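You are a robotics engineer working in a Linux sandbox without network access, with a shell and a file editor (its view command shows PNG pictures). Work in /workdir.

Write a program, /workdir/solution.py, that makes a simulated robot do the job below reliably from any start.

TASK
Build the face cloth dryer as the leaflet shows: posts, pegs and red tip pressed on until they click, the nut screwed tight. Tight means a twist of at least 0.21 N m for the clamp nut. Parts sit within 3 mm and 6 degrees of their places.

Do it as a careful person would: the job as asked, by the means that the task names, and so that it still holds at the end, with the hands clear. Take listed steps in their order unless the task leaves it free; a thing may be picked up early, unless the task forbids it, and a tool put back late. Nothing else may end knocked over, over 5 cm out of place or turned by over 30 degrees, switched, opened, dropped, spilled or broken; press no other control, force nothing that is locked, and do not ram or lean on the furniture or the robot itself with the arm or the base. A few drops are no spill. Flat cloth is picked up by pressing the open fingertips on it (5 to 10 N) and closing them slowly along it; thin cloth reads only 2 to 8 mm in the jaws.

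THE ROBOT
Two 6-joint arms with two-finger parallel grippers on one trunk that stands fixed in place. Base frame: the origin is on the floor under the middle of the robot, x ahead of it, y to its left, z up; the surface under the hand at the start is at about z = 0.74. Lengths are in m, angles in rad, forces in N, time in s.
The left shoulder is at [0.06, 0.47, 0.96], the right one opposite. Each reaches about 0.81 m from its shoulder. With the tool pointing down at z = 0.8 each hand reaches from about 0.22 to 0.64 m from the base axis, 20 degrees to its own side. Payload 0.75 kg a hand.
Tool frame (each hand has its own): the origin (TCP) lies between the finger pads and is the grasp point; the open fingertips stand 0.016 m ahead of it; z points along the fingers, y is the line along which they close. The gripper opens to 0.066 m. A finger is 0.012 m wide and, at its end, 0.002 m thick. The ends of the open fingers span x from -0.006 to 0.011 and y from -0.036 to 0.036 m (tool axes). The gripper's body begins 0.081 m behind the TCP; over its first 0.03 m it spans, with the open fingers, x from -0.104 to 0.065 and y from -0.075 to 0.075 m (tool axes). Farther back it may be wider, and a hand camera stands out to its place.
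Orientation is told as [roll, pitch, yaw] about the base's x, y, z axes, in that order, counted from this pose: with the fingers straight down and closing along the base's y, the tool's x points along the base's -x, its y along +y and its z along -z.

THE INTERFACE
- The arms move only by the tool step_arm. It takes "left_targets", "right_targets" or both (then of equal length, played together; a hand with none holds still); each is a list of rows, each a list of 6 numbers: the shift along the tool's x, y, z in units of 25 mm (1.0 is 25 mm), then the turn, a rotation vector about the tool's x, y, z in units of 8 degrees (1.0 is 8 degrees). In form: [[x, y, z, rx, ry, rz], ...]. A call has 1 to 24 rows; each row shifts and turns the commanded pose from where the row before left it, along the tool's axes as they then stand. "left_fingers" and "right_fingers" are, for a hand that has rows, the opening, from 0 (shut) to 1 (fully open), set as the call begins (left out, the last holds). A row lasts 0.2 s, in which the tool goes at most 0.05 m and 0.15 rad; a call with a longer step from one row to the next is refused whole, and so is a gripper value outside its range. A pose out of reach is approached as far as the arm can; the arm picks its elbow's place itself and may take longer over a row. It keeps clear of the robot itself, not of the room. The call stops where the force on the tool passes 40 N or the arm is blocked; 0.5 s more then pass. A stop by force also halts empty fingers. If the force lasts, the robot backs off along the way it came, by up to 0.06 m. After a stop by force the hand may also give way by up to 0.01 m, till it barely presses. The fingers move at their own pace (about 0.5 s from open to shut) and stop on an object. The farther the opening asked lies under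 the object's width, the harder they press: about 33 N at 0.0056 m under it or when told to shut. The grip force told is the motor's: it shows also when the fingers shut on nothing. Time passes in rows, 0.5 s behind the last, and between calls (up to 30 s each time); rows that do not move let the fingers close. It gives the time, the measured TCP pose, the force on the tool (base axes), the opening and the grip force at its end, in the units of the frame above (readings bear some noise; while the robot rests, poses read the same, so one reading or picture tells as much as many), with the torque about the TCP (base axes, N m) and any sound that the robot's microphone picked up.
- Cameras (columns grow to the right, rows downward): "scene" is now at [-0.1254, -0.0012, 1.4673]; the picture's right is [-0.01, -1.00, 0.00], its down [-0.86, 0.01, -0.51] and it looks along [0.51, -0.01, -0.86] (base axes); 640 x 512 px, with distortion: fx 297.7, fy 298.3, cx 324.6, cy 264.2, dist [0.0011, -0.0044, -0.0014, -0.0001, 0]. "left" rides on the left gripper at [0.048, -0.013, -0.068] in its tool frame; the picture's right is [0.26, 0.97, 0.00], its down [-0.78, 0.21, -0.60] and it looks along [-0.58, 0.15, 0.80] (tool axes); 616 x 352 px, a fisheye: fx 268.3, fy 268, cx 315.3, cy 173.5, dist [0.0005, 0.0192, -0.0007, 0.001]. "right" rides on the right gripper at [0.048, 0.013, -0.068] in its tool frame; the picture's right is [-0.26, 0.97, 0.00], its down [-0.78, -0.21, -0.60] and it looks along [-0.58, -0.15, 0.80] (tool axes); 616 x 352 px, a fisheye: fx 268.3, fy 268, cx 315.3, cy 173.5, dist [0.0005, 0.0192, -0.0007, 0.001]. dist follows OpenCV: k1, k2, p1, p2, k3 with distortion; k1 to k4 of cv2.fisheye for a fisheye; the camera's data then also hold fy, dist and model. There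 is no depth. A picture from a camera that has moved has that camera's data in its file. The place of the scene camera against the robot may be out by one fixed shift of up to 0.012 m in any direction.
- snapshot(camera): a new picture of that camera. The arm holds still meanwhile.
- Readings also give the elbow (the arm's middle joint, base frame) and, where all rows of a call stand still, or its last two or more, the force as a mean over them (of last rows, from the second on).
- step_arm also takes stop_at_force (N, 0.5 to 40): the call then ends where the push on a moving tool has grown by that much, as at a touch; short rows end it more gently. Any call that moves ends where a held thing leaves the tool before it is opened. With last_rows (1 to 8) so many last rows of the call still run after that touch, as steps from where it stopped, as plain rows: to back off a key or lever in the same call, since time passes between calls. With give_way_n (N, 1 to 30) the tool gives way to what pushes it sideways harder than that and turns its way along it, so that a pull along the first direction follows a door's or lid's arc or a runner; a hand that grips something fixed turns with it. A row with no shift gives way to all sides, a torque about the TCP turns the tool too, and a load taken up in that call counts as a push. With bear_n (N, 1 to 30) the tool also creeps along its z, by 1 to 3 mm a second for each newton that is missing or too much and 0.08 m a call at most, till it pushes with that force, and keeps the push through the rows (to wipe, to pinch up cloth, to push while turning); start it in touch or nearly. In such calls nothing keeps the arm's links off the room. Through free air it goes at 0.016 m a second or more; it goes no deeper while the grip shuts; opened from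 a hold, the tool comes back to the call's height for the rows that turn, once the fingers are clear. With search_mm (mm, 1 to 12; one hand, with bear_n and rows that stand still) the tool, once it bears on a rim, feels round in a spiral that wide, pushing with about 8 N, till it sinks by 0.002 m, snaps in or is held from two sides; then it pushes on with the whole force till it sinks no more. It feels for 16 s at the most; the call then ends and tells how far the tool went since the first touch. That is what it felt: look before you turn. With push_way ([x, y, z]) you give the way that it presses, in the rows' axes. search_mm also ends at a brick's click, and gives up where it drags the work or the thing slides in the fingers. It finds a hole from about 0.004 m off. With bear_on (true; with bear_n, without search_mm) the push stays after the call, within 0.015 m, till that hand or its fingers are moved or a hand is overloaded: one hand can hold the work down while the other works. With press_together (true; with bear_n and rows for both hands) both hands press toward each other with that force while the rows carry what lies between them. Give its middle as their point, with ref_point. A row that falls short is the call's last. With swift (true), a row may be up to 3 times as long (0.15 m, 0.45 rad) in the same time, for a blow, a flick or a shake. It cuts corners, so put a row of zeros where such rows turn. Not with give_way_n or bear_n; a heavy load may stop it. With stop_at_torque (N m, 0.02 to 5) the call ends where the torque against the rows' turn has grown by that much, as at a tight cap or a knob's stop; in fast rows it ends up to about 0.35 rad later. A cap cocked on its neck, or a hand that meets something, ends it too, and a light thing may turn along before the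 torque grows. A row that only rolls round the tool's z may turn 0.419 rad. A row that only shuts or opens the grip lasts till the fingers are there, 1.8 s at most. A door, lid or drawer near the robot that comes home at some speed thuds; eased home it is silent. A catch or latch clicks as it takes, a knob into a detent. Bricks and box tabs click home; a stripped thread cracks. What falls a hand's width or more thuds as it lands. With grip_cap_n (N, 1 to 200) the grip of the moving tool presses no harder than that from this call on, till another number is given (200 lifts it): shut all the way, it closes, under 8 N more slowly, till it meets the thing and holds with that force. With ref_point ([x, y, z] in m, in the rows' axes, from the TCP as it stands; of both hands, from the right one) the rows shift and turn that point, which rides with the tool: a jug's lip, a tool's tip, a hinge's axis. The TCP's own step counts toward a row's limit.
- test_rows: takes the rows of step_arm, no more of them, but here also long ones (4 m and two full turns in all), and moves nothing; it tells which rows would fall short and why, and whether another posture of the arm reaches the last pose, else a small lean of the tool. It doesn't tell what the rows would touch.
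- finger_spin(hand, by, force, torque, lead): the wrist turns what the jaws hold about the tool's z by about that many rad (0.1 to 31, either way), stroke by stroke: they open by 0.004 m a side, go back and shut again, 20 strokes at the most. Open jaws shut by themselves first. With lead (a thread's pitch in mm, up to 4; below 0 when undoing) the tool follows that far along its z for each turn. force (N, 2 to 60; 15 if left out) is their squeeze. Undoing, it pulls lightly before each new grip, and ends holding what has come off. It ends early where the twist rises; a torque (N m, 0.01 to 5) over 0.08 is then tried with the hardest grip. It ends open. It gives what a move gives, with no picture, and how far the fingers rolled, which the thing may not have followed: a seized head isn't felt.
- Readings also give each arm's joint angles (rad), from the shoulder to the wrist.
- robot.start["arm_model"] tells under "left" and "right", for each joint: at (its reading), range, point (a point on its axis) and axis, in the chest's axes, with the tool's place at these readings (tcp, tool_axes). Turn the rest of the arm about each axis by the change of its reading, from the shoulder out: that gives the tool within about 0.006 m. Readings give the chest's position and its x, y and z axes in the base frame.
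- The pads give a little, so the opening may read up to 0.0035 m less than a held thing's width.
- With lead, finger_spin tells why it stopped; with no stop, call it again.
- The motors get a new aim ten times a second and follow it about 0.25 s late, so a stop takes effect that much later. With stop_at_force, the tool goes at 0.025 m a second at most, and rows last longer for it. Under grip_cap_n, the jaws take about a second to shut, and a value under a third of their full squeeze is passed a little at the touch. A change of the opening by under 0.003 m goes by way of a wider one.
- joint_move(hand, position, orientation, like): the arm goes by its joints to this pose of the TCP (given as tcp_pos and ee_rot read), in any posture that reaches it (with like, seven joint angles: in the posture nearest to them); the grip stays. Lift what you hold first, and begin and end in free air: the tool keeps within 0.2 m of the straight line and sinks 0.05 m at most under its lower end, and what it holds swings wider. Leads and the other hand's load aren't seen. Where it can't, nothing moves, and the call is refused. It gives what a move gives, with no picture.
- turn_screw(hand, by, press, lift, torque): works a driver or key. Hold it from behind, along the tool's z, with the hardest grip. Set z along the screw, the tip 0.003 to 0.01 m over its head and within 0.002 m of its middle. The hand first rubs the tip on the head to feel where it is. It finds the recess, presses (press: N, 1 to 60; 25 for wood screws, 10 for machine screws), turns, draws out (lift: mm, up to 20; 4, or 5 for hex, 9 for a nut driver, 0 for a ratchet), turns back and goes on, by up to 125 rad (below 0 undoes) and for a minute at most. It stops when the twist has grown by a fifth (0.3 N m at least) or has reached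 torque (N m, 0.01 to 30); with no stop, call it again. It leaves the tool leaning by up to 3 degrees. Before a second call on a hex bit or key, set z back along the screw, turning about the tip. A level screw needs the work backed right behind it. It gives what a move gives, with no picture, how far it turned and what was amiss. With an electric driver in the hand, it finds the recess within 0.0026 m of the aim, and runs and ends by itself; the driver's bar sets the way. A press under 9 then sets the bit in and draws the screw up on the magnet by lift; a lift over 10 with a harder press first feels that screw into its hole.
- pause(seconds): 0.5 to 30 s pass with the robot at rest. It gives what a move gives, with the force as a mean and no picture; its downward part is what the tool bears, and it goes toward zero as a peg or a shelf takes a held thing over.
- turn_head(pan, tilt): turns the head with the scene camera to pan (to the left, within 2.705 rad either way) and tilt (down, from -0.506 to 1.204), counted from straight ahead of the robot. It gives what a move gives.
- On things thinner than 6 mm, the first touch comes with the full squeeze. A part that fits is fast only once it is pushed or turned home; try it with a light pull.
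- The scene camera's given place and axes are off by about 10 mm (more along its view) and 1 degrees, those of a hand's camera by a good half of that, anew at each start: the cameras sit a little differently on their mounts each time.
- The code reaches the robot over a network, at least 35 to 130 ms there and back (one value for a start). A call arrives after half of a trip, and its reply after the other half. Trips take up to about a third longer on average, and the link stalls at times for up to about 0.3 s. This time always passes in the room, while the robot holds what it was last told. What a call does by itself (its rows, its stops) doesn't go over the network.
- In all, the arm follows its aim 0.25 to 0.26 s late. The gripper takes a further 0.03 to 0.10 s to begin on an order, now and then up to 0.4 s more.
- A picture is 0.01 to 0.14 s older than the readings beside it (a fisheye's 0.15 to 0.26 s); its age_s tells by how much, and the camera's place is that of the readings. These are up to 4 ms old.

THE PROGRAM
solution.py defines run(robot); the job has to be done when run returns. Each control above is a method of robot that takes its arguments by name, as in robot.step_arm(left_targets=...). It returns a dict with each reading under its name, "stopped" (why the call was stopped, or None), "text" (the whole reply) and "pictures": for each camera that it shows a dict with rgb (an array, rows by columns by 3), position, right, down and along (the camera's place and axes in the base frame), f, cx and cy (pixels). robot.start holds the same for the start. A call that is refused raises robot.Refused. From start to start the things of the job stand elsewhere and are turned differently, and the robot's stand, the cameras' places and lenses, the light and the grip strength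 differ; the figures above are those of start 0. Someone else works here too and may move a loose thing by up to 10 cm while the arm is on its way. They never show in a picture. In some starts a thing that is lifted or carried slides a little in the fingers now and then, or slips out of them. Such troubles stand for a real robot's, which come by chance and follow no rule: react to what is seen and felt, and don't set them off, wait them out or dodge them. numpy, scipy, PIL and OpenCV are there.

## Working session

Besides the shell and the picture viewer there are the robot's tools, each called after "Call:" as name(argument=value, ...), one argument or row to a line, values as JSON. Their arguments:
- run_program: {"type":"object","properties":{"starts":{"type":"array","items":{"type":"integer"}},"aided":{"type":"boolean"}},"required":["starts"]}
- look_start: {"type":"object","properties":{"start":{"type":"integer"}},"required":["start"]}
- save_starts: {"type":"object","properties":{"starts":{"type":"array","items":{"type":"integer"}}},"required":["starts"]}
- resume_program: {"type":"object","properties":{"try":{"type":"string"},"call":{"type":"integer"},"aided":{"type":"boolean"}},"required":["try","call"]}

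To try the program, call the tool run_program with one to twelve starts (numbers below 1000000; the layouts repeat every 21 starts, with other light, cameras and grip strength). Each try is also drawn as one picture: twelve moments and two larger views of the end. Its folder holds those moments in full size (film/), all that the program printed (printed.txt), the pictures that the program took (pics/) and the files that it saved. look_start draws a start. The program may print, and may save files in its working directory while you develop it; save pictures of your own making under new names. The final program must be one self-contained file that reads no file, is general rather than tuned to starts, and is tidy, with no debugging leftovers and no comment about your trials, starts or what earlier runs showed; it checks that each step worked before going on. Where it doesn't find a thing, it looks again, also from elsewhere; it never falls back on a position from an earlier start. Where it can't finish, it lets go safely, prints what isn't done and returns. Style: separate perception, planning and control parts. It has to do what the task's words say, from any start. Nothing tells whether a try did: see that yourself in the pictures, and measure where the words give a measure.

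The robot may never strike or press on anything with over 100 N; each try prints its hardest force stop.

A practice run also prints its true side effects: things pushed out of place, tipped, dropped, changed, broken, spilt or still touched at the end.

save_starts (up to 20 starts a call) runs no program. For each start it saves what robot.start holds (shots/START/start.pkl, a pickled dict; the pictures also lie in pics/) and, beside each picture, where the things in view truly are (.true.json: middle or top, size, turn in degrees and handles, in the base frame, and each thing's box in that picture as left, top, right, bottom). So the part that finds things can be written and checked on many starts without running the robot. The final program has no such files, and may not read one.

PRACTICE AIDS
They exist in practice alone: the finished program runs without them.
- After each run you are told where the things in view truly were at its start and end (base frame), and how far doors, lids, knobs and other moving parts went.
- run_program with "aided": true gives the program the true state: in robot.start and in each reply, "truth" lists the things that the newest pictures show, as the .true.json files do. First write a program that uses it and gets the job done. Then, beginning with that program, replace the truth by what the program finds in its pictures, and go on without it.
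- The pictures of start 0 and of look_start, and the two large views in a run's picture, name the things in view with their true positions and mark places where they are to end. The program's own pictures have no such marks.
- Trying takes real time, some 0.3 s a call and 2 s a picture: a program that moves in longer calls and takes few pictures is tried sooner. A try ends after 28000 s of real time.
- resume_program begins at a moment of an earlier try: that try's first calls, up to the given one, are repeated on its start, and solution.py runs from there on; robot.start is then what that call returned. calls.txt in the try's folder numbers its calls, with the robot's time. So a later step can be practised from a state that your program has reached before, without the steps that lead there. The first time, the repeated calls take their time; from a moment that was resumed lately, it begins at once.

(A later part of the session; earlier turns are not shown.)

Call:
run_program(
  starts=[2,4,5,6],
)

```text
start 2: the program ran to its end; ended at 1180 s after 651 calls; force stops 0; side effects: none; picture: runs/026_start2/film.png
truly, at the start (base frame, m): dryer foot middle [0.493, -0.015, 0.758], turned -90.0 degrees; drip dish middle [0.627, 0.374, 0.757], turned 7.0 degrees; arm hub middle [0.662, 0.069, 0.758], turned 69.0 degrees; dryer arm middle [0.367, -0.32, 0.753], turned -80.0 degrees; dryer arm middle [0.349, -0.036, 0.745], turned -66.0 degrees; dryer arm middle [0.532, -0.345, 0.753], turned 151.0 degrees; dryer arm middle [0.462, -0.198, 0.753], turned -55.0 degrees; dryer arm middle [0.333, -0.158, 0.745], turned -178.0 degrees; dryer arm middle [0.279, -0.27, 0.745], turned -78.0 degrees; hub cover middle [0.603, 0.19, 0.756], turned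 176.0 degrees; short post middle [0.418, 0.385, 0.814], turned -90.0 degrees; post coupler middle [0.281, 0.248, 0.759], turned 131.0 degrees; threaded post middle [0.418, 0.325, 0.829], turned -90.0 degrees; hanging peg middle [0.499, -0.423, 0.755], turned 74.0 degrees; hanging peg middle [0.471, -0.15, 0.747], turned 29.0 degrees; hanging peg middle [0.617, -0.276, 0.755], turned -131.0 degrees
truly, at the end (base frame, m): dryer foot middle [0.329, 0.069, 0.758], turned -89.0 degrees; drip dish middle [0.329, 0.07, 0.761], turned -43.0 degrees; arm hub middle [0.329, 0.069, 1.002], turned 30.0 degrees; dryer arm middle [0.367, -0.32, 0.753], turned -80.0 degrees; dryer arm middle [0.395, -0.244, 0.753], turned -180.0 degrees; dryer arm middle [0.532, -0.345, 0.753], turned 151.0 degrees; dryer arm middle [0.462, -0.198, 0.753], turned -55.0 degrees; dryer arm middle [0.333, -0.158, 0.745], turned -178.0 degrees; dryer arm middle [0.279, -0.27, 0.745], turned -78.0 degrees; hub cover middle [0.6, 0.191, 0.756], turned 175.0 degrees; short post middle [0.329, 0.069, 0.821], turned -89.0 degrees; post coupler middle [0.329, 0.069, 0.89], turned 150.0 degrees; threaded post middle [0.329, 0.069, 0.973], turned 90.0 degrees; hanging peg middle [0.499, -0.423, 0.755], turned 74.0 degrees; hanging peg middle [0.471, -0.15, 0.747], turned 29.0 degrees; hanging peg middle [0.617, -0.276, 0.755], turned -131.0 degrees
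open: [('hub', 1), ('arm', 2)]

start 4: the program ran to its end; ended at 1235 s after 763 calls; force stops 0; side effects: none; picture: runs/026_start4/film.png
truly, at the start (base frame, m): dryer foot middle [0.51, -0.103, 0.758], turned -88.0 degrees; drip dish middle [0.596, 0.273, 0.757], turned -176.0 degrees; arm hub middle [0.604, 0.056, 0.766], turned 157.0 degrees; dryer arm middle [0.345, -0.135, 0.745], turned 107.0 degrees; dryer arm middle [0.304, -0.319, 0.753], turned -37.0 degrees; dryer arm middle [0.522, -0.521, 0.753], turned -79.0 degrees; dryer arm middle [0.288, -0.45, 0.745], turned -80.0 degrees; dryer arm middle [0.343, -0.371, 0.753], turned 3.0 degrees; dryer arm middle [0.44, -0.253, 0.745], turned -154.0 degrees; hub cover middle [0.331, 0.0, 0.748], turned 123.0 degrees; short post middle [0.418, 0.285, 0.814], turned -90.0 degrees; post coupler middle [0.322, 0.375, 0.759], turned 121.0 degrees; threaded post middle [0.418, 0.225, 0.829], turned -90.0 degrees; hanging peg middle [0.27, -0.167, 0.747], turned -39.0 degrees; hanging peg middle [0.357, -0.528, 0.755], turned 76.0 degrees; hanging peg middle [0.545, -0.448, 0.755], turned 82.0 degrees
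truly, at the end (base frame, m): dryer foot middle [0.351, -0.094, 0.758], turned -90.0 degrees; drip dish middle [0.351, -0.094, 0.761], turned 137.0 degrees; arm hub middle [0.351, -0.094, 1.002], turned 151.0 degrees; dryer arm middle [0.553, -0.353, 0.753], turned 0.0 degrees; dryer arm middle [0.353, -0.169, 1.007], turned -88.0 degrees; dryer arm middle [0.523, -0.521, 0.753], turned -79.0 degrees; dryer arm middle [0.288, -0.45, 0.745], turned -80.0 degrees; dryer arm middle [0.344, -0.371, 0.753], turned 3.0 degrees; dryer arm middle [0.349, -0.018, 1.007], turned 91.0 degrees; hub cover middle [0.351, -0.094, 1.022], turned 99.0 degrees; short post middle [0.351, -0.094, 0.821], turned -29.0 degrees; post coupler middle [0.351, -0.094, 0.89], turned -88.0 degrees; threaded post middle [0.351, -0.094, 0.973], turned 152.0 degrees; hanging peg middle [0.347, 0.036, 1.01], turned 92.0 degrees; hanging peg middle [0.358, -0.528, 0.755], turned 76.0 degrees; hanging peg middle [0.546, -0.448, 0.755], turned 82.0 degrees
open: []

start 5: the program ran to its end; ended at 1010 s after 680 calls; force stops 0; side effects: none; picture: runs/026_start5/film.png
truly, at the start (base frame, m): dryer foot middle [0.521, -0.012, 0.758], turned 98.0 degrees; drip dish middle [0.563, 0.342, 0.757], turned -91.0 degrees; arm hub middle [0.631, 0.198, 0.766], turned -89.0 degrees; dryer arm middle [0.579, -0.329, 0.753], turned -89.0 degrees; dryer arm middle [0.597, -0.206, 0.766], turned 136.0 degrees; dryer arm middle [0.341, 0.024, 0.745], turned 11.0 degrees; dryer arm middle [0.314, -0.26, 0.753], turned 173.0 degrees; dryer arm middle [0.505, -0.135, 0.745], turned -169.0 degrees; dryer arm middle [0.417, -0.272, 0.753], turned 66.0 degrees; hub cover middle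 [0.369, 0.156, 0.756], turned 111.0 degrees; short post middle [0.439, 0.388, 0.814], turned -91.0 degrees; post coupler middle [0.474, 0.466, 0.759], turned -178.0 degrees; threaded post middle [0.438, 0.328, 0.829], turned -91.0 degrees; hanging peg middle [0.357, -0.117, 0.747], turned 142.0 degrees; hanging peg middle [0.547, -0.455, 0.752], turned 35.0 degrees; hanging peg middle [0.474, -0.379, 0.78], turned 60.0 degrees
truly, at the end (base frame, m): dryer foot middle [0.351, 0.071, 0.758], turned 97.0 degrees; drip dish middle [0.351, 0.07, 0.761], turned -126.0 degrees; arm hub middle [0.351, 0.071, 1.002], turned -85.0 degrees; dryer arm middle [0.579, -0.329, 0.753], turned -89.0 degrees; dryer arm middle [0.597, -0.206, 0.766], turned 136.0 degrees; dryer arm middle [0.419, 0.04, 1.007], turned -24.0 degrees; dryer arm middle [0.283, 0.103, 1.007], turned 155.0 degrees; dryer arm middle [0.505, -0.135, 0.745], turned -169.0 degrees; dryer arm middle [0.417, -0.272, 0.753], turned 66.0 degrees; hub cover middle [0.351, 0.072, 1.022], turned 106.0 degrees; short post middle [0.351, 0.071, 0.821], turned -82.0 degrees; post coupler middle [0.351, 0.071, 0.89], turned 97.0 degrees; threaded post middle [0.351, 0.071, 0.973], turned 156.0 degrees; hanging peg middle [0.47, 0.018, 1.01], turned -26.0 degrees; hanging peg middle [0.547, -0.455, 0.752], turned 35.0 degrees; hanging peg middle [0.233, 0.126, 1.011], turned 155.0 degrees
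open: []

start 6: the program ran to its end; ended at 1006 s after 639 calls; force stops 0; side effects: none; picture: runs/026_start6/film.png
truly, at the start (base frame, m): dryer foot middle [0.454, 0.017, 0.758], turned -92.0 degrees; drip dish middle [0.599, 0.411, 0.757], turned -92.0 degrees; arm hub middle [0.636, 0.016, 0.758], turned 139.0 degrees; dryer arm middle [0.333, -0.252, 0.766], turned -90.0 degrees; dryer arm middle [0.309, 0.0, 0.745], turned 73.0 degrees; dryer arm middle [0.424, -0.244, 0.753], turned -176.0 degrees; dryer arm middle [0.325, -0.125, 0.745], turned 90.0 degrees; dryer arm middle [0.512, -0.153, 0.748], turned 24.0 degrees; dryer arm middle [0.593, -0.252, 0.766], turned -90.0 degrees; hub cover middle [0.501, 0.201, 0.756], turned -94.0 degrees; short post middle [0.427, 0.42, 0.814], turned -91.0 degrees; post coupler middle [0.554, 0.303, 0.767], turned 29.0 degrees; threaded post middle [0.427, 0.36, 0.829], turned -91.0 degrees; hanging peg middle [0.623, -0.36, 0.753], turned 138.0 degrees; hanging peg middle [0.29, -0.441, 0.75], turned 42.0 degrees; hanging peg middle [0.412, -0.462, 0.75], turned -51.0 degrees
truly, at the end (base frame, m): dryer foot middle [0.356, 0.094, 0.758], turned -91.0 degrees; drip dish middle [0.355, 0.094, 0.761], turned -138.0 degrees; arm hub middle [0.356, 0.094, 1.002], turned 149.0 degrees; dryer arm middle [0.331, -0.254, 0.766], turned -91.0 degrees; dryer arm middle [0.421, 0.055, 1.007], turned -31.0 degrees; dryer arm middle [0.291, 0.132, 1.007], turned 150.0 degrees; dryer arm middle [0.325, -0.125, 0.745], turned 90.0 degrees; dryer arm middle [0.512, -0.153, 0.748], turned 23.0 degrees; dryer arm middle [0.591, -0.255, 0.766], turned -90.0 degrees; hub cover middle [0.355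, 0.094, 1.022], turned -115.0 degrees; short post middle [0.356, 0.094, 0.821], turned -91.0 degrees; post coupler middle [0.356, 0.094, 0.89], turned -31.0 degrees; threaded post middle [0.356, 0.094, 0.973], turned 89.0 degrees; hanging peg middle [0.625, -0.361, 0.753], turned 138.0 degrees; hanging peg middle [0.243, 0.159, 1.01], turned 150.0 degrees; hanging peg middle [0.472, -0.507, 0.747], turned -22.0 degrees
open: []
```

```bash
cd /workdir; cat runs/026_start4/notes.txt | cut -c1-200 | sed -n '/CHECK hub1/,$p'
```

```text
[337 594s 103c] CHECK hub1
[337 594s 107c]  pick arm 1.67 right [[0.9, 0.34], [0.9, 0.34], [0.9, 0.34]]
[339 603s 107c]   look arm 0.89 [ 0.3  0.2  0.4  1.1 -0.5  0.1]
[345 610s 107c]   grip arm right miss [-1.2  0.2  0.5] width 8.8/9.9
[346 611s 107c]   direct 1.54 handover 2.50
[356 632s 108c]   joint [0.75 0.73] [0.4 0.8 0.9 0.6 2.1 2.4] [ 0.9 -0.2  1.7  0.8  0.1  0.9] astray [-1.2 -1.4 32.4  2.2  0.1  1.9]
[359 634s 109c]   joint [0.68 0.75] [ 1.3 -1.3 -0.1  0.1  0.6  1.7] [ 1.5 -1.3 -1.3 -0.2 -0.5  0.5] astray [-3.2 -2.7 24.7  1.1 -0.8  1.5]
[363 638s 109c]   hover   [-0.6  0.5 17.8  0.   0.1  0. ] [0. 0.]
[364 640s 109c]   touch   [-0.   0.3 14.9 -0.4  0.1  0. ]
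[365 642s 109c]   push  4 [ 1.1  0.2 14.2 -0.4  0.8  0.3]
[366 646s 109c]   push  8 [ 1.7  1.1 12.5 -0.4  1.3  0.3]
[369 647s 109c]   joint [0.7  0.75] [-1.3  1.5  0.5 -1.   1.6 -1.6] [-1.1  0.3  0.3 -0.6  0.   0.5] astray [-2.4 -1.6 21.1  1.6  0.1 -2.2]
[372 650s 109c]   hover   [-0.1 -0.2 21.  -0.3 -0.2 -0.1] [0. 0.]
[373 651s 109c]   touch   [ 0.3 -0.3 15.4 -0.  -0.2 -0.1]
[374 654s 109c]   push  4 [ 1.7 -0.3 14.2 -0.6  1.3  0.4]
[375 657s 109c]   push  8 [ 2.6 -1.1 12.9 -0.2  1.6  0.3]
[378 658s 109c]   joint [0.71 0.72] [-1.4  1.   0.  -0.   0.7 -0.9] [-0.2  0.8  0.7 -0.  -0.4 -1. ] astray [-0.8 -3.9 23.3  1.1 -0.4  0.5]
[379 660s 109c]   hover   [ 1.1 -1.1 20.7 -0.3 -0.3  0.2] [ 0.8 -0.9]
[380 661s 109c]   touch   [ 1.  -1.4 14.6 -0.  -0.1  0.2]
[381 664s 109c]   push  4 [ 2.2 -1.2 13.6 -0.2  0.6  0.3]
[382 667s 109c]   push  8 [ 3.3 -0.4 12.1 -0.3  1.1  0.7]
[385 668s 110c]   joint [0.7 0.8] [ 1.2 -0.8  0.2 -0.1 -1.3  0.7] [ 0.3 -1.4 -0.8 -0.4  0.  -0.5] astray [-3.6 -2.3 26.3 -1.3 -0.6  1.4]
[387 671s 110c]   hover   [-0.7  0.7 19.6 -0.  -0.2  0.1] [-0.8  0.9]
[388 672s 110c]   touch   [ 0.3  0.7 15.5 -0.4  0.1  0.1]
[389 675s 110c]   push  4 [ 1.   0.9 14.6 -0.4  1.1  0.5]
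[390 678s 110c]   push  8 [ 1.6  0.6 13.4 -0.1  1.5  0.4]
[393 679s 110c]   joint [0.69 0.79] [-1.2  0.6  0.1 -0.1  0.4 -0.1] [-1.5  1.7  0.4  0.2  0.1  0.4] astray [-2.7 -0.9 21.5  0.6  0.3 -0.6]
[395 682s 110c]   hover   [ 0.9  0.8 18.9  0.1 -0.  -0.2] [0.9 0.8]
[396 683s 110c]   touch   [ 1.5  0.5 14.4  0.1  0.1 -0.2]
[397 686s 110c]   push  4 [0.7 1.3 5.8 0.9 0.4 0.3]
[398 689s 110c]   push  4 [ 2.4  1.5 -1.1 -0.   1.   0.4]
[399 692s 110c]   push  8 [ 2.7  1.1 -1.7 -0.2  1.1  0.3]
[402 693s 111c]   joint [0.63 0.63] [-0.3  0.1 -0.2 -0.1  1.1 -0.6] [ 1.8 -1.5  0.2 -1.5 -0.7  0.5] astray [-1.4 -0.1  0.5  1.7 -0.1 -0.7]
[406 697s 111c]   joint [0.64 0.76] [ 1.1 -0.6  0.4 -1.9  1.5 -1. ] [ 0.2 -0.2 -0.   0.4  0.1 -0.6] astray [-1.1 -0.4  0.8  3.2  2.1 -1.1]
[406 697s 111c]   RESULT arm clicks 0 [-1.1 -0.4  0.8  3.2  2.1 -1.1]
[406 697s 111c] CHECK arm1
[406 697s 112c]  pick arm 2.06 right [[2.13, 0.33], [1.55, 0.33], [1.55, 0.33]]
[413 713s 114c]   look arm 0.72 [ 0.1 -0.2  0.2  0.2  0.6  0. ]
[418 719s 114c]   grip arm right miss [-1.  -0.5  0.9] width 8.8/9.9
[419 720s 114c]   direct 1.63 handover 2.53
[425 731s 115c]   joint [0.61 0.85] [-0.8 -1.5  1.3 -0.   2.4  0.4] [-1.1  1.3 -0.4  0.7  0.9 -0.4] astray [-0.7 -2.7 38.8 -1.1 -0.7  1. ]
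[428 733s 115c]   joint [0.48 0.88] [-0.1 -0.7 -0.1 -0.1 -0.2  0.4] [ 0.1  0.2  0.3  0.5  0.1 -0.1] astray [-2.4 -2.  22.4  0.2 -0.7  0.8]
[430 735s 115c]   hover   [-0.1  0.5 18.9  0.2 -0.  -0.2] [0. 0.]
[431 736s 115c]   touch   [ 0.1 -0.6 14.5 -0.1  0.5 -0.2]
[432 739s 115c]   push  4 [ 1.3 -1.5  5.5 -0.3 -1.2  0.1]
[433 742s 115c]   push  4 [ 1.7  0.1 -2.5  0.1 -0.  -0.2]
[434 745s 115c]   push  8 [ 2.  -0.2 -3.2  0.1 -0.2 -0.3]
[437 746s 116c]   joint [0.64 0.8 ] [ 0.3  0.1  0.8  1.5  2.9 -0.4] [-0.   0.5  0.2  0.7  0.  -0.6] astray [-0.5  0.1 -0.1 -2.7  0.9 -0.1]
[441 750s 116c]   joint [0.64 0.86] [-0.9  1.1  1.3  1.6  0.4  0.4] [-0.8  0.9 -0.3 -0.5  0.1  0. ] astray [ 0.2 -0.4  1.2 -3.   2.9  0.3]
[441 750s 116c]   RESULT arm clicks 0 [ 0.2 -0.4  1.2 -3.   2.9  0.3]
[441 750s 116c] CHECK arm2
[441 750s 116c]  pick cover 0.04 right [[0.14, 0.03]]
[444 756s 116c]   look cover 0.73 [ 0.2  0.2 -0.4  0.3 -0.2 -0.3]
[449 762s 116c]   grip cover right miss [ 0.1 -0.2  1.2] width 36.1/36.4
[458 782s 117c]   joint [0.69 0.85] [-1.7 -1.   0.8  1.  -0.5  2.7] [ 0.9 -1.9 -0.  -0.6 -0.1  1. ] astray [ 0.2  0.9 59.1  0.2 -2.1  1.9]
[461 784s 118c]   joint [0.71 0.78] [ 0.   0.1 -0.1  0.  -0.   2.4] [ 0.4 -0.3 -0.2 -0.1 -0.3 -0.1] astray [ 0.3 -1.8 44.6  0.2  0.1  2.6]
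[466 787s 118c]   joint [0.7  0.79] [-0.  -0.1  0.2 -0.1  0.2  1.8] [-0.   0.7  0.2  0.2  0.  -0.2] astray [ 0.6 -1.1 36.2 -0.3  0.   2.3]
[468 790s 118c]   hover   [ 0.5  0.4 33.  -0.2  0.1 -0. ] [0. 0.]
[469 791s 118c]   touch   [ 0.1 -0.1 26.9 -0.3  0.6 -0.1]
[470 794s 118c]   push  4 [-0.1 -0.3 22.9 -0.   0.4 -0. ]
[471 797s 118c]   push  4 [-0.5 -0.3 12.2  0.1  0.7  0. ]
[472 800s 118c]   push  4 [-0.3 -0.3  1.6  0.   0.7  0. ]
[473 803s 118c]   push  8 [-0.8 -0.4 -0.8 -0.1 -0.1  0.2]
[476 804s 118c]   joint [0.6  0.71] [ 0.5 -0.1 -1.2  1.5 -1.1 -0.7] [-0.1 -1.3  1.2 -0.2  0.4  0. ] astray [ 0.1 -0.9 -2.9 -0.6 -2.3 -0.5]
[480 808s 119c]   joint [0.71 0.79] [-0.6  0.3  1.9 -1.3  1.7  2.5] [ 0.   0.4  0.2  0.2 -0.1  0. ] astray [ 0.2 -0.5 -1.3  0.3 -0.1  1.9]
[480 808s 119c]   RESULT cover clicks 0 [ 0.2 -0.5 -1.3  0.3 -0.1  1.9]
[480 808s 119c] CHECK cover1
[480 808s 119c]  pick nut 0.08 right [[inf, 0.08]]
[484 814s 120c]   look nut 0.73 [ 1.  -0.  -0.4  0.7  1.1  1. ]
[489 820s 120c]   grip nut right miss [-1.1 -0.1  0.1] width 30.6/31.0
[498 839s 120c]   joint [0.7  0.79] [-0.3  0.7  0.6 -0.1 -1.6  0.2] [-0.2 -0.3 -2.1 -0.1  0.3  1.9] astray [ 1.3  0.4 34.9 -1.5 -1.1 -1.6]
[501 841s 121c]   joint [0.63 0.82] [-0.  -0.1  0.  -0.5  0.3 -0. ] [-0.   0.3  1.   0.2 -0.3 -1.1] astray [ 1.2 -1.2 24.9 -0.2  1.2  0.8]
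[504 844s 121c]   hover   [ 0.3  0.2 25.2  0.1  0.   0. ] [0. 0.]
[505 846s 121c]   touch   [ 0.2  0.3 21.7  0.1  0.2  0. ]
[506 849s 121c]   push  4 [-0.  -0.9 16.7  0.   0.7  0. ]
[507 852s 121c]   push  4 [ 0.4 -0.   6.1  0.   0.4  0.2]
[508 855s 121c]   push  4 [-0.4  0.1  5.8  0.1 -0.9  0.1]
[509 858s 121c]   push  8 [ 0.1 -0.2  5.5 -0.1 -0.9  0.2]
[512 862s 121c]   STROKE 0 None 2.288576278775717 [   2.3   -1.     5.3    0.3    1.9 -125.5] [0.07, -0.37, 0.03]
[517 867s 121c]   joint [0.62 0.84] [-2.7 -1.7  0.1  0.9 -0.8  0.1] [-0.2  1.3 -1.   0.8  0.2 -0. ] astray [  -0.2    0.5    6.4    0.7    0.9 -125.2]
[522 873s 121c]   regrip [-0.2 -1.2 -0.8 -0.4  0.3  0.1] 31.3
[524 878s 121c]   STROKE 1 None 2.289153692956444 [  0.4  -1.1   6.2  -0.4   0.2 -30.3] [0.19, -0.18, 0.03]
[529 883s 121c]   joint [0.67 0.79] [-2.   0.1 -1.2  0.7 -0.7  0.1] [-0.5 -0.6  0.1 -0.3  0.2  0.4] astray [ -0.3   0.4   4.9   0.   -1.3 -30.7]
[531 886s 121c]   regrip [-0.6 -0.9  0.4  0.2  0.4 -0. ] 31.3
[533 891s 121c]   STROKE 2 None 2.29197369504415 [-0.3 -0.4  4.4  0.6 -0.4 66.8] [0.22, -0.11, 0.04]
[538 896s 122c]   joint [0.64 0.8 ] [-0.9  0.3 -0.2  0.7 -0.9 -0.1] [-0.  -0.6  0.3 -0.1 -0.1 -0.1] astray [-0.2  0.6  3.9 -0.3 -1.4 66.8]
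[542 902s 122c]   regrip [-0.2 -0.8 -0.9 -0.1  0.7  0. ] 30.9
[544 906s 122c]   STROKE 3 None 2.2908948467799117 [  0.5  -1.3   3.5   0.5  -0.2 163.6] [-0.19, 0.22, 0.04]
[549 912s 122c]   joint [0.59 0.8 ] [-1.7  0.4 -0.3 -0.  -1.1  0. ] [ 0.1  0.2 -0.2  0.1 -0.1 -0.4] astray [ -0.2   0.1   3.4  -0.6   0.9 164. ]
[552 916s 122c]   regrip [ 0.4 -0.5 -0.   0.1  0.2 -0.1] 30.8
[554 921s 122c]   STROKE 4 None 2.2886315076840122 [   1.     0.1    2.8    0.6   -0.3 -101.7] [0.28, -0.15, 0.02]
[559 926s 122c]   joint [0.61 0.83] [-1.  -0.4 -0.4 -1.6 -0.3 -0. ] [-0.1  0.6  0.2  0.1 -0.  -0.1] astray [  -0.2    0.1    2.3   -1.3   -0.7 -101.7]
[564 932s 122c]   regrip [ 2.6  0.2 -0.5  0.5 -0.  -0.2] 31.2
[566 937s 122c]   STROKE 5 None 2.290473734113834 [ 0.1  1.1  1.4 -0.3 -0.9 -4.7] [0.17, -0.34, 0.0]
[571 942s 123c]   joint [0.58 0.74] [-0.1 -1.1 -1.   0.7  0.3 -0.1] [ 0.2  0.1 -0.5  0.2  0.1  0. ] astray [-0.3  0.7  0.9  0.2 -1.2 -4.8]
[574 946s 123c]   regrip [ 0.6 -0.6 -1.6 -0.   0.2 -0.1] 31.6
[576 952s 123c]   STROKE 6 None 2.3411922079072958 [-0.3 -0.3  0.5  0.5 -0.6 89.3] [0.23, -0.18, 0.04]
[581 957s 123c]   joint [0.59 0.84] [-0.6 -0.   0.5 -0.7 -1.3 -0.1] [-0.1 -0.3  0.3 -0.1 -0.1 -0.3] astray [-0.3  0.1  0.6 -0.8  0.2 89.4]
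[586 963s 123c]   regrip [ 0.4 -0.2  0.2  0.3  0.3  0.1] 31.3
[588 968s 123c]   STROKE 7 None 2.3471705069419517 [  -0.4   -0.2    0.     0.8   -0.1 -179.2] [0.19, -0.13, 0.03]
[593 973s 123c]   joint [0.61 0.81] [-0.3 -0.2 -0.5  0.5 -0.3 -0.1] [ 0.1  0.2 -0.2  0.1 -0.  -0. ] astray [  -0.1    0.1   -0.1    1.8   -0.  -179.1]
[598 979s 124c]   regrip [-0.6 -0.8  1.   0.2  0.3  0.3] 30.9
[600 984s 124c]       step_arm ['stopped in row 12 (right hand): the torque grew by the amount asked; the commanded pose is now the measured on']
[600 984s 124c]   STROKE 8 stopped in row 12 (right hand): the torque grew by the amount asked; the commanded pose is now the measured one 1.5835204361815902 [  1.2   7.   -1.    0.3   0.9 -43.1] [0.1
[603 992s 124c]       step_arm ['stopped in row 18 (right hand): the torque grew by the amount asked; the commanded pose is now the measured on']
[605 994s 124c]   twist 0.303 1.9233342066506909 [0.27, -0.14, 0.19]
[611 999s 124c]   joint [0.37 0.71] [ 4.3 -4.7  0.8  1.1 -1.6 -2.2] [ 1.2 -1.2  0.4 -0.5 -0.2  1.6] astray [  3.1   9.5  -0.7   0.9   0.5 -62.3]
[611 999s 124c]   joint [0.62 0.74] [ 0.8  0.3 -3.1  2.6  1.   0.6] [ 1.  -0.8  0.6 -0.3 -0.1  1. ] astray [ 0.2  0.2 -1.4  2.7 -1.4 -0.4]
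[611 999s 124c]   RESULT nut clicks 0 [ 0.2  0.2 -1.4  2.7 -1.4 -0.4]
[611 999s 124c] CHECK nut1
[611 999s 124c]  pick red tip 0.33 left [[0.19, 0.09]]
[617 1009s 125c]   look red tip 0.78 [-1.4  0.9 -0.9 -0.9 -3.1  0.6]
[624 1017s 125c]   grip red tip left miss [0.2 0.1 0.4] width 16.8/17.0
[633 1034s 125c]   joint [0.85 0.77] [ 0.1  0.  -0.4  5.5  3.8  0.5] [-3.6  3.1 -0.1  0.   0.2  0.6] astray [-3.9 -2.1 32.3  0.1 -6.5 -0.3]
[636 1036s 125c]   joint [0.89 0.83] [-0.  -0.1 -0.  -0.1  0.3  0.6] [-0.1  2.8 -0.1  1.1  0.1 -0.3] astray [ 1.6 -3.6 19.4  0.9  0.8  0.9]
[640 1040s 126c]   hover   [ 0.4  0.5 13.6  0.3  0.3 -0.7] [0. 0.]
[641 1041s 126c]   touch   [ 0.5  0.5  7.9  0.5 -0.6 -0.6]
[642 1044s 126c]   push  4 [ 0.5 -1.3  3.   0.1 -0.6  0. ]
[643 1047s 126c]   push  4 [ 0.5 -0.8  2.7  0.1  0.3 -0.2]
[644 1050s 126c]       step_arm ['heard: snap']
[644 1050s 126c]   push  8 [ 0.4 -0.4  1.7  0.2  0.2  0.1]
[649 1054s 126c]   joint [0.83 0.84] [ 0.5 -1.3 -0.2 -5.4 -3.4 -0.2] [-0.8 -0.2 -0.3  0.4  0.2  1. ] astray [-0.1 -0.6  1.9  0.6  7.  -1. ]
[649 1054s 126c]   RESULT red tip clicks 1 [-0.1 -0.6  1.9  0.6  7.  -1. ]
[649 1054s 126c] CHECK redtip1
[649 1054s 127c]  pick peg 1.03 right [[0.06, 0.04], [0.06, 0.04], [0.06, 0.04]]
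[652 1061s 128c]   look peg 0.81 [ 0.   0.2 -0.1  0.   0.4  0.1]
[658 1068s 128c]   grip peg right miss [-0.7  0.2 -0.5] width 8.8/9.8
[659 1070s 128c]   direct inf handover 0.98
[666 1079s 128c]   meet peg 0.76 [-0.   1.4 -0.5 -0.6 -0.1 -0.5]
[669 1084s 128c]   grip peg left miss [ 0.2 -0.8  0.6] width 13.9/14.9
[671 1087s 129c]   direct 0.05 handover 2.90
[677 1096s 129c]   crown 0.69 [ 2.7 -4.3  0.2 -1.1 -0.6 -3.5]
[677 1096s 129c]   joint [0.7  0.79] [ 0.1  1.9  2.5  0.3 -0.9  0.1] [-1.3  2.2  0.3  0.3  0.2 -0.1] astray [ 2.3  7.3 35.7 -0.3 -1.   3.5]
[680 1098s 130c]   joint [0.68 0.61] [-0.2  0.4  0.4  0.1 -0.1 -0.4] [ 1.8  1.3  0.3 -0.5  0.6  1.4] astray [-0.1  0.6 18.  -0.6 -0.7 -1.7]
[683 1102s 130c]   hover   [-0.4  0.  15.6  0.3 -0.1 -0.2] [0. 0.]
[684 1103s 130c]   touch   [-1.   0.3  8.7  0.6 -0.2 -0.2]
[685 1106s 130c]   push  4 [-0.8 -0.1  4.4  0.3 -0.3  0. ]
[686 1109s 130c]       step_arm ['heard: snap']
[686 1109s 130c]   push  4 [-0.4 -0.3 -1.1 -0.  -0.   0. ]
[691 1113s 130c]   joint [0.82 0.74] [-0.2  0.6  2.   0.5 -0.   0.4] [-1.   0.   1.6 -0.   0.9 -1. ] astray [-0.1  0.6 -0.4 -0.9 -0.2  1.4]
[691 1113s 130c]   RESULT peg clicks 1 [-0.1  0.6 -0.4 -0.9 -0.2  1.4]
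[691 1113s 130c] CHECK peg1
[691 1113s 131c]  pick peg 1.95 right [[inf, 0.04], [0.96, 0.04], [0.96, 0.04]]
[695 1124s 132c]   look peg 0.81 [-0.4  0.3  0.  -0.7 -0.  -0.1]
[700 1130s 132c]   grip peg right miss [-0.   0.5  1.8] width 29.3/30.3
[701 1131s 132c]   direct inf handover 1.88
[709 1149s 132c]   meet peg 0.58 [-1.9 -2.  -0.6 -1.2  2.3 -1.9]
[716 1157s 132c]   grip peg left miss [ 0.4 -1.2 -0.9] width 9.0/9.8
[718 1160s 132c]   direct inf handover 0.96
[727 1180s 133c]   meet peg 0.69 [-1.  -1.4 -0.6  0.2 -0.5  2. ]
[733 1187s 133c]   grip peg right miss [ 0.8 -0.8 -0.2] width 14.0/14.9
[735 1190s 133c]   direct 0.03 handover inf
[745 1206s 134c]   crown 0.64 [ 1.7  1.   0.7  0.  -0.4  0.2]
[745 1206s 134c]   joint [0.62 0.72] [-1.  -3.9  0.5 -1.7 -0.1  0.6] [-0.5 -0.4 -0.3  0.2  1.   1.4] astray [ 4.4 -7.3 29.   0.5 -2.3 -1.1]
[748 1208s 135c]   joint [0.64 0.71] [-0.5 -0.9  0.8 -0.5  0.6  0.2] [ 0.9 -1.8  1.7 -0.5 -0.  -1.1] astray [-1.4 -0.5 13.5 -0.7 -0.2  1.4]
[750 1210s 135c]   hover   [ 0.2  0.4 14.4 -0.3 -0.2 -0. ] [0. 0.]
[751 1212s 135c]   touch   [ 0.3 -1.5  7.  -0.5 -0.3  0.1]
[752 1215s 135c]   push  4 [ 0.2 -1.3  4.5 -0.4 -0.3 -0.1]
[753 1218s 135c]       step_arm ['heard: snap']
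[753 1218s 135c]   push  4 [ 0.6 -1.2 -1.5 -0.  -0.1 -0.2]
[758 1222s 135c]   joint [0.72 0.65] [ 0.6  2.1  1.4  0.1 -0.1 -0.5] [ 0.5 -0.1 -0.7 -0.5 -0.7  0.1] astray [-1.9 -0.7  0.1 -0.4  0.5 -0.8]
[758 1222s 135c]   RESULT peg clicks 1 [-1.9 -0.7  0.1 -0.4  0.5 -0.8]
[758 1222s 135c] CHECK peg2
[763 1235s 136c] !! the dryer is built
```

View /workdir/runs/026_start4/film.png

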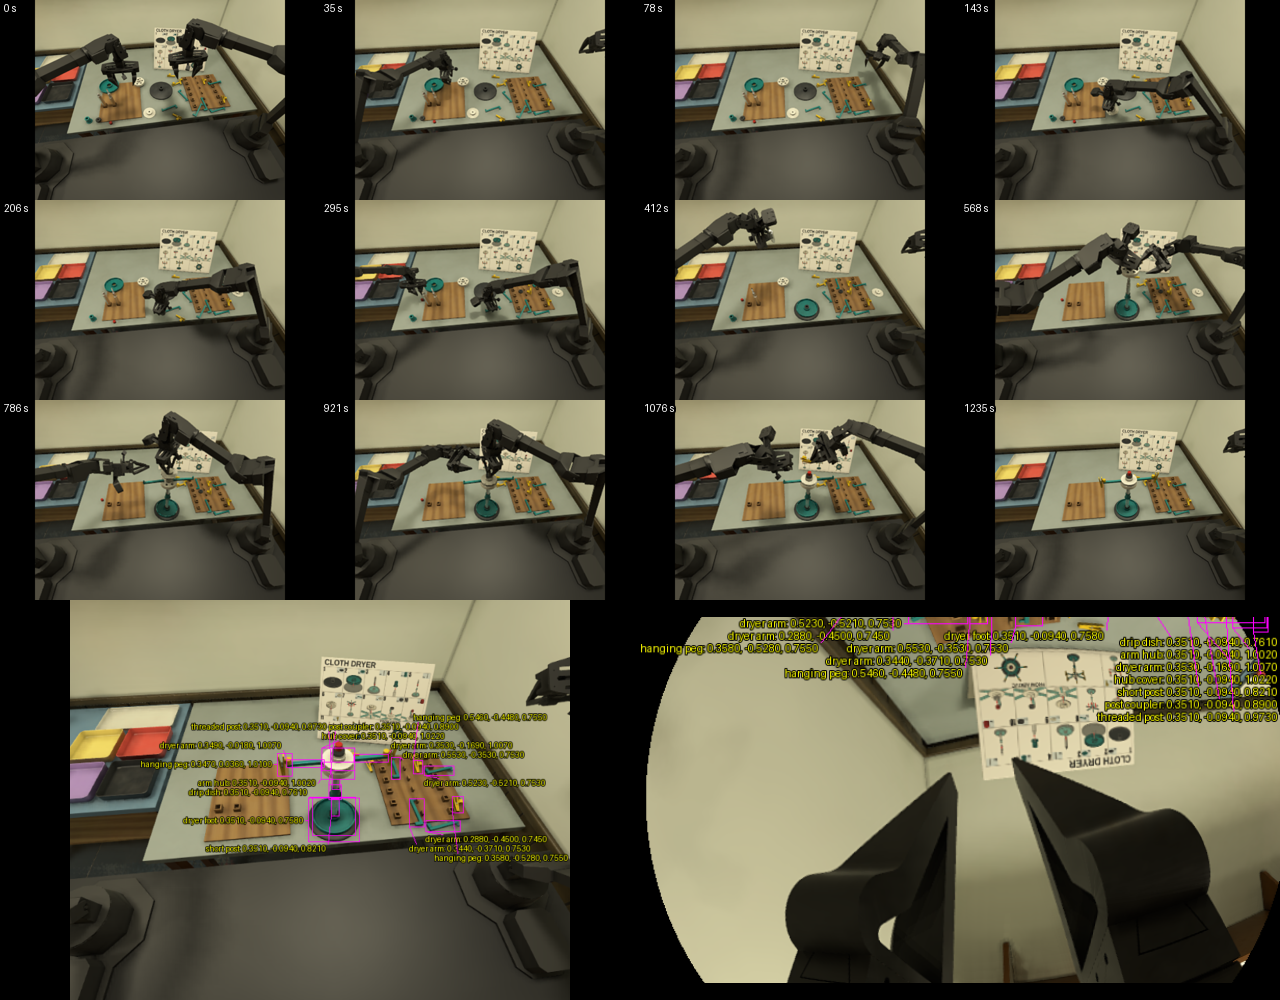

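```bash
cd /workdir; cat runs/026_start2/notes.txt | cut -c1-170 | sed -n '/CHECK threadedpost1/,$p' | head -90
```

```text
[227 375s 65c] CHECK threadedpost1
[227 375s 65c]  pick hub 0.85 left [[0.02, 0.1]]
[232 383s 66c]   look hub 0.80 [ 0.  -0.4  0.2 -0.5 -0.1 -0.6]
[237 389s 66c]   grip hub left miss [ 0.5 -0.8 -0.8] width 26.8/28.0
[244 403s 66c]   joint [0.64 0.75] [-0.1  0.   0.3  0.5  0.3  0.5] [-1.1  0.2 -1.  -0.1 -0.2 -1.4] astray [ 2.7  1.4 90.8  0.6 -0.4  1.8]
[247 404s 67c]   joint [0.71 0.79] [ 0.1  0.1  0.1 -0.1 -0.2  0.2] [ 0.3 -0.3  0.   0.  -0.1 -0.2] astray [ 3.3  1.7 77.3  0.1 -0.1  0.5]
[254 410s 67c]   joint [0.66 0.82] [-0.6  0.7  0.2  0.4  0.1 -0. ] [-0.9 -1.2  0.2 -0.   0.1 -0.1] astray [ 1.4 -0.1 42.5 -0.1 -0.1  0.1]
[257 412s 67c]   hover   [ 0.4 -0.2 39.1  0.2 -0.4 -0.2] [0. 0.]
[258 414s 67c]   touch   [-0.  -0.3 35.  -0.2  0.5 -0. ]
[259 417s 67c]   push  4 [-0.3 -1.  34.7 -0.7  0.5 -0.3]
[260 420s 67c]   push  8 [ 0.  -1.2 34.5 -0.5  0.  -0.2]
[263 421s 67c]   joint [0.6 0.8] [-0.3  1.   0.1  1.9  0.8  0.4] [-0.1 -0.6 -0.   0.1 -0.   0.1] astray [ 3.1 -0.8 42.   0.8 -1.4  0.7]
[264 422s 67c]   hover   [ 0.7  0.2 37.8  0.2 -0.3 -0. ] [0. 0.]
[265 424s 67c]   touch   [-0.4 -0.4 35.   0.5 -0.3  0.3]
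[266 427s 67c]   push  4 [-1.2 -1.3 34.7 -0.5  0.6  0. ]
[267 430s 68c]   push  8 [-0.8 -1.4 34.4 -0.8  0.3 -0.2]
[270 431s 68c]   joint [0.68 0.79] [ 0.1  0.5  0.   1.8  0.9 -0.2] [ 1.5  0.2 -0.3  0.1 -0.1  0.1] astray [-0.7 -0.3 40.8  0.9 -1.4 -0.4]
[271 432s 68c]   hover   [-0.5  0.6 38.8  0.1  0.2 -0.2] [-1.1  0.4]
[272 433s 68c]   touch   [-0.6 -0.8 35.   0.5  0.4  0.3]
[273 436s 68c]   push  4 [-1.4 -1.5 34.8 -0.5  0.6  0.3]
[274 439s 68c]   push  8 [-1.1 -1.7 34.2 -0.7  0.5  0.1]
[277 440s 68c]   joint [0.59 0.78] [-0.5  1.2  0.2  2.3  1.2 -0.2] [ 0.8 -0.2  0.9 -0.1 -0.1 -0.3] astray [ 4.   0.9 43.4  1.1 -2.3  0.2]
[279 443s 68c]   hover   [ 1.6 -0.3 37.8 -0.1 -0.1  0.3] [ 1.1 -0.4]
[280 444s 68c]   touch   [ 1.2 -1.3 33.9  0.4 -0.3  0.7]
[281 447s 68c]   push  4 [ 3.   0.3 23.4  0.5 -0.9  0.1]
[282 450s 68c]   push  4 [ 2.9 -0.   8.9  0.6 -0.7  0.4]
[283 453s 68c]   push  4 [ 2.1 -0.1  0.1 -0.  -0.2  0.2]
[284 456s 68c]   push  8 [ 2.  -0.8 -0.1  0.2  0.   0.7]
[287 457s 69c]   joint [0.67 0.59] [ 1.  -1.7 -0.2 -0.4 -0.2  0.4] [-0.3 -1.2  2.4  1.1  2.2 -1.2] astray [ 3.   1.2 -2.2 -2.2  1.6  2.7]
[291 460s 69c]   joint [0.7  0.45] [-1.1  1.6 -0.5  0.1  0.4 -0.3] [ 4.2 -4.2 -1.   1.   0.  -0.8] astray [ 3.   1.2 -2.2 -2.2  1.6  2.7]
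[291 460s 69c]   joint [0.68 0.54] [-1.   2.8 -6.8 -2.  -2.2  2.3] [-1.  -0.  -1.3  1.   1.1 -1.9] astray [ 4.2  1.7 -2.2 -3.3  2.9  4.2]
[291 460s 69c]   joint [0.39 0.53] [-0.4  1.4 -9.2  1.6  0.1  0.7] [ 0.6 -0.7  0.2  0.7  0.4 -0.5] astray [ 2.1  1.2 21.9 -1.1  1.   1.9]
[291 460s 70c]   joint [0.2  0.39] [  0.7  -0.4 -20.3  -0.8  -0.5   0.6] [-1.9  2.9 -0.6 -0.4 -0.6  1.3] astray [ 2.3  1.4 35.7 -1.1  1.   1.9]
[291 460s 70c] CHECK trouble291
[291 460s 70c] !! trying again: the hub is not on its seat
[294 468s 70c]  board board 0.005192071977960622 (np.float64(0.8151523190333988), 486) (np.float64(0.49211898709383045), 480)
[294 468s 70c]  board rack 0.000588220991327354 (np.float64(0.769201203042807), 1449) (np.float64(0.7636128853029857), 1449)
[294 468s 70c]  search ['hub'] [ 0.246 -0.078] [0.474 0.202]
[307 501s 71c]  search ['hub'] [ 0.246 -0.606] [0.733 0.586]
[334 559s 72c] CHECK trouble334
[334 559s 72c] !! trying again: no hub is to be found
[335 559s 72c]  board board 0.005130591941546581 (np.float64(0.8095547780697951), 486) (np.float64(0.49354725883411965), 480)
[335 559s 72c]  board rack 0.0006399353649310102 (np.float64(0.7679233397631894), 1449) (np.float64(0.7714804381037227), 1449)
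[335 559s 72c]  search ['hub'] [ 0.246 -0.606] [0.733 0.586]
[363 614s 74c] CHECK trouble363
[363 614s 74c] !! trying again: no hub is to be found
[364 614s 74c]  board board 0.005090631650503025 (np.float64(0.8014006420843074), 486) (np.float64(0.4937275292818655), 480)
[364 614s 74c]  board rack 0.0006326664396718584 (np.float64(0.7693057685536502), 1449) (np.float64(0.773039531612144), 1449)
[364 614s 74c]  search ['hub'] [ 0.246 -0.606] [0.733 0.586]
[397 676s 76c] CHECK trouble397
[397 676s 76c] !! trying again: no hub is to be found
[398 676s 76c]  board board 0.005107943046425117 (np.float64(0.809024517915557), 486) (np.float64(0.4957819441904874), 480)
[398 676s 76c]  board rack 0.0006309408254964177 (np.float64(0.7716566797219057), 1449) (np.float64(0.7658039304351658), 1449)
[398 676s 76c]  search ['hub'] [ 0.246 -0.606] [0.733 0.586]
[432 742s 78c] CHECK trouble432
[432 742s 78c] !! trying again: no hub is to be found
[433 742s 78c]  board board 0.005107723506472206 (np.float64(0.8040925079533725), 486) (np.float64(0.48962055467454974), 480)
[433 742s 78c]  board rack 0.0006117169673661438 (np.float64(0.7699798085490344), 1449) (np.float64(0.7671266774161695), 1449)
[433 742s 78c]  search ['hub'] [ 0.246 -0.606] [0.733 0.586]
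[465 806s 79c] CHECK trouble465
[465 806s 79c] !! trying again: no hub is to be found
[466 806s 80c]  board board 0.005108787619368005 (np.float64(0.8024209546808666), 486) (np.float64(0.49669623204370644), 480)
[466 806s 80c]  board rack 0.0006907352820079427 (np.float64(0.7675989308124298), 1449) (np.float64(0.7645838299357969), 1449)
[466 806s 80c]  search ['hub'] [ 0.246 -0.606] [0.733 0.586]
[498 872s 81c] CHECK trouble498
[498 872s 81c] !! trying again: no hub is to be found
[499 872s 82c]  board board 0.005085425387445247 (np.float64(0.8015729262178032), 486) (np.float64(0.4874388140321419), 480)
[499 872s 82c]  board rack 0.0006491374833006991 (np.float64(0.7695511618731374), 1449) (np.float64(0.7661973606078686), 1449)
[499 872s 82c]  search ['hub'] [ 0.246 -0.606] [0.733 0.586]
[531 934s 83c] CHECK trouble531
[531 934s 83c] !! trying again: no hub is to be found
[532 934s 84c]  board board 0.005084974522664987 (np.float64(0.8040920904200725), 486) (np.float64(0.48477700303653537), 480)
[532 934s 84c]  board rack 0.0006100091045798117 (np.float64(0.7745422449005327), 1449) (np.float64(0.7625731072210978), 1449)
[532 934s 84c]  search ['hub'] [ 0.246 -0.606] [0.733 0.586]
[565 1002s 85c] CHECK trouble565
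[565 1002s 85c] !! trying again: no hub is to be found
[566 1002s 86c]  board board 0.005064216250724396 (np.float64(0.8051895435038722), 486) (np.float64(0.5076745857999332), 480)
[566 1002s 86c]  board rack 0.0006299501238729577 (np.float64(0.7704889497401461), 1449) (np.float64(0.7695408185130695), 1449)
[566 1002s 86c]  search ['hub'] [ 0.246 -0.606] [0.733 0.586]
[594 1065s 87c] CHECK trouble594
[594 1065s 87c] !! trying again: no hub is to be found
[595 1065s 87c]  board board 0.005128271928941525 (np.float64(0.8075415946619224), 486) (np.float64(0.49460292709522324), 480)
[595 1065s 87c]  board rack 0.000631590882775479 (np.float64(0.770885551482063), 1449) (np.float64(0.7631190980854068), 1449)
[595 1065s 87c]  search ['hub'] [ 0.246 -0.606] [0.733 0.586]
[623 1125s 89c] CHECK trouble623
[623 1125s 89c] !! trying again: no hub is to be found
[624 1125s 89c]  board board 0.005095321427918409 (np.float64(0.8063166658919249), 486) (np.float64(0.4891677831988782), 480)
[624 1125s 89c]  board rack 0.0006493685254747306 (np.float64(0.7731321528120151), 1449) (np.float64(0.7666963352973218), 1449)
[624 1125s 89c]  search ['hub'] [ 0.246 -0.606] [0.733 0.586]
[651 1180s 90c] CHECK trouble651
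```

```bash
cd /workdir; for s in 5 6; do echo == $s; cat runs/026_start$s/notes.txt | cut -c1-170 | grep -E "CHECK|!!|RESULT|STROKE|twist|slow|thud|pop"; done
```

```text
== 5
[46 86s 45c] CHECK survey
[118 212s 55c] CHECK foot
[152 258s 58c]   RESULT dish clicks 0 [ 0.8  0.1 -0.5 -0.1 -0.3  0.5]
[152 258s 58c] CHECK dish1
[179 293s 60c]   RESULT short post clicks 1 [-0.1  0.1  0.5  0.5  0.1  0.9]
[179 293s 60c] CHECK shortpost1
[217 344s 63c]   RESULT coupler clicks 1 [-1.1  1.  -0.8 -0.3  0.1  0.1]
[217 344s 63c] CHECK coupler1
[248 386s 64c]   RESULT threaded post clicks 1 [-0.4 -0.3  0.7 -0.2  0.5  1. ]
[248 386s 64c] CHECK threadedpost1
[291 442s 67c]   RESULT hub clicks 0 [ 0.1 -0.1  0.1 -0.   0.1 -0.4]
[291 442s 67c] CHECK hub1
[328 493s 73c]   RESULT arm clicks 0 [ 0.4 -0.5  0.5  2.   2.5 -0.1]
[328 493s 73c] CHECK arm1
[362 544s 78c]   RESULT arm clicks 0 [ 0.5  0.2  0.6 -0.3  2.4 -0.3]
[362 544s 78c] CHECK arm2
[373 569s 79c]       step_arm ['heard: thud', 'stopped in row 8 (left hand): the held thing left the tool; the commanded pose is now the measured one']
[373 569s 79c] CHECK trouble373
[373 569s 79c] !! trying again: the cover slipped out of the left hand
[433 658s 84c]   RESULT cover clicks 0 [-0.2 -0.1  0.1 -0.3  2.7 -2.9]
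[433 658s 84c] CHECK cover1
[466 713s 86c]   STROKE 0 None 2.137775977705492 [  -1.8   -0.5    5.    -2.6   -4.9 -119.7] [-0.21, -0.2, 0.06]
[475 725s 86c]   STROKE 1 None 2.1398532412771263 [ 0.3 -0.2  5.3  2.3 -4.6 -5.4] [-0.23, 0.05, 0.0]
[484 736s 87c]   STROKE 2 None 2.187050758850741 [ -1.1   0.5   4.1   2.7  -0.2 107. ] [-0.15, 0.03, 0.04]
[496 751s 87c]   STROKE 3 None 2.191534863973175 [  -1.    -0.3    3.7   -0.6   -2.6 -144.7] [-0.03, 0.0, 0.03]
[508 765s 87c]   STROKE 4 None 2.140717216248784 [ -1.1   0.    2.4  -0.2  -1.8 -33.9] [0.03, -0.09, 0.08]
[520 780s 88c]   STROKE 5 None 2.0908130586084717 [-1.7  0.6  1.9  1.2 -1.2 83.5] [-0.15, -0.07, 0.04]
[530 792s 88c]   STROKE 6 None 2.1438602488910172 [  -0.1   -1.     1.    -2.    -1.  -162.2] [0.06, 0.16, 0.04]
[542 807s 89c]   STROKE 7 None 2.194285976722761 [ -0.4   1.   -0.1  -1.1  -1.5 -51.5] [-0.23, -0.16, 0.05]
[554 821s 89c]   STROKE 8 None 2.193760449121556 [ 0.1 -0.6 -0.8 -0.3 -1.7 57.6] [0.29, 0.2, 0.02]
[565 834s 89c]   STROKE 9 stopped in row 6 (left hand): the torque grew by the amount asked; the commanded pose is now the measured one -0.5112443325544761 [ -0.6  -0.1  
[570 843s 89c]   twist 0.270 -0.2198529255918449 [0.12, 0.18, 0.16]
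[576 847s 90c]   RESULT nut clicks 0 [  0.4   0.1  -2.1  -2.   -0.9 -52.9]
[576 847s 90c] CHECK nut1
[611 894s 92c]   RESULT red tip clicks 1 [ 1.7 -0.4  1.  -2.3  3.4  2.1]
[611 894s 92c] CHECK redtip1
[642 947s 99c]   RESULT peg clicks 1 [-0.  -0.2  0.   0.3  0.2  0.1]
[642 947s 99c] CHECK peg1
[678 1001s 103c]   RESULT peg clicks 1 [-1.3  0.1 -0.5 -0.4 -0.9 -1.9]
[678 1001s 103c] CHECK peg2
[680 1010s 103c] !! the dryer is built
== 6
[78 180s 42c] CHECK survey
[107 230s 51c] CHECK foot
[135 274s 52c]   RESULT dish clicks 0 [-0.6 -0.  -0.3  0.1  0.2 -0.2]
[135 274s 52c] CHECK dish1
[166 317s 55c]   RESULT short post clicks 1 [ 0.   0.2  0.9 -0.   0.  -2.8]
[166 317s 55c] CHECK shortpost1
[202 363s 57c]   RESULT coupler clicks 1 [-0.8 -0.1  0.3 -0.2  0.7  1.1]
[202 363s 57c] CHECK coupler1
[233 406s 59c]   RESULT threaded post clicks 1 [ 0.1 -0.   0.6  0.7 -0.2  1.6]
[233 406s 59c] CHECK threadedpost1
[275 464s 62c]   RESULT hub clicks 0 [ 1.6  0.2 -0.1 -0.4  1.1  0.6]
[275 464s 62c] CHECK hub1
[311 517s 68c]   RESULT arm clicks 0 [ 0.7  0.4  0.7  4.6  1.4 -0.7]
[311 517s 68c] CHECK arm1
[347 565s 72c]   RESULT arm clicks 0 [-0.6  0.   1.   0.9  2.4 -0.8]
[347 565s 72c] CHECK arm2
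[389 624s 75c]   RESULT cover clicks 0 [ 0.6 -0.6 -0.   1.1  1.6 -3.3]
[389 624s 75c] CHECK cover1
[423 680s 77c]   STROKE 0 None 2.1398016520652523 [  2.7   2.1   7.6   2.6   1.2 -97.3] [-0.53, -0.34, 0.09]
[433 694s 77c]   STROKE 1 None 2.140496262133783 [ 2.1  0.4  5.4  0.5  0.7 18.4] [0.06, 0.02, 0.07]
[445 709s 78c]   STROKE 2 None 2.1431364765669354 [  3.    1.    5.   -1.9  -0.5 132.9] [-0.22, -0.23, 0.11]
[457 724s 78c]   STROKE 3 None 2.195411681262133 [   1.4    1.     2.4   -1.2    2.2 -116.7] [-0.16, -0.16, 0.03]
[469 740s 79c]   STROKE 4 None 2.1388472288480203 [ 2.5 -0.4  2.7 -2.3 -0.2 -5. ] [0.12, 0.07, 0.02]
[479 753s 79c]   STROKE 5 None 2.13967304316847 [  0.8   1.1   1.8  -2.2  -1.3 104.5] [-0.19, -0.12, 0.07]
[488 766s 79c]   STROKE 6 None 2.138883112384255 [   2.     0.5    0.8    1.6    0.3 -141.2] [-0.19, -0.18, 0.05]
[500 781s 80c]   STROKE 7 None 2.193488497835823 [  1.9   0.4  -0.6  -0.1   0.5 -30.9] [-0.21, -0.23, 0.05]
[510 795s 80c]   STROKE 8 None 2.1961663344278985 [ 0.6  1.  -2.1  0.7  1.  77.1] [0.18, 0.21, 0.02]
[522 809s 80c]   STROKE 9 stopped in row 8 (left hand): the torque grew by the amount asked; the commanded pose is now the measured one 0.319160743758181 [  1.6  -0.7  -3
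[527 819s 80c]   twist 0.275 0.5503693045148701 [-0.15, -0.1, 0.14]
[533 823s 81c]   RESULT nut clicks 0 [ -0.1   0.   -0.1  -1.1  -0.5 -77.5]
[533 823s 81c] CHECK nut1
[564 871s 84c]   RESULT red tip clicks 1 [-1.7  0.2  2.5 -0.3 -1.4  3.3]
[564 871s 84c] CHECK redtip1
[594 932s 97c]   RESULT peg clicks 1 [ 0.2  0.4 -0.3 -1.8  0.  -0.4]
[594 932s 97c] CHECK peg1
[637 997s 101c]   RESULT peg clicks 1 [ 0.9 -0.4 -0.1 -0.8 -0.4 -0.1]
[637 997s 101c] CHECK peg2
[639 1006s 101c] !! the dryer is built
```

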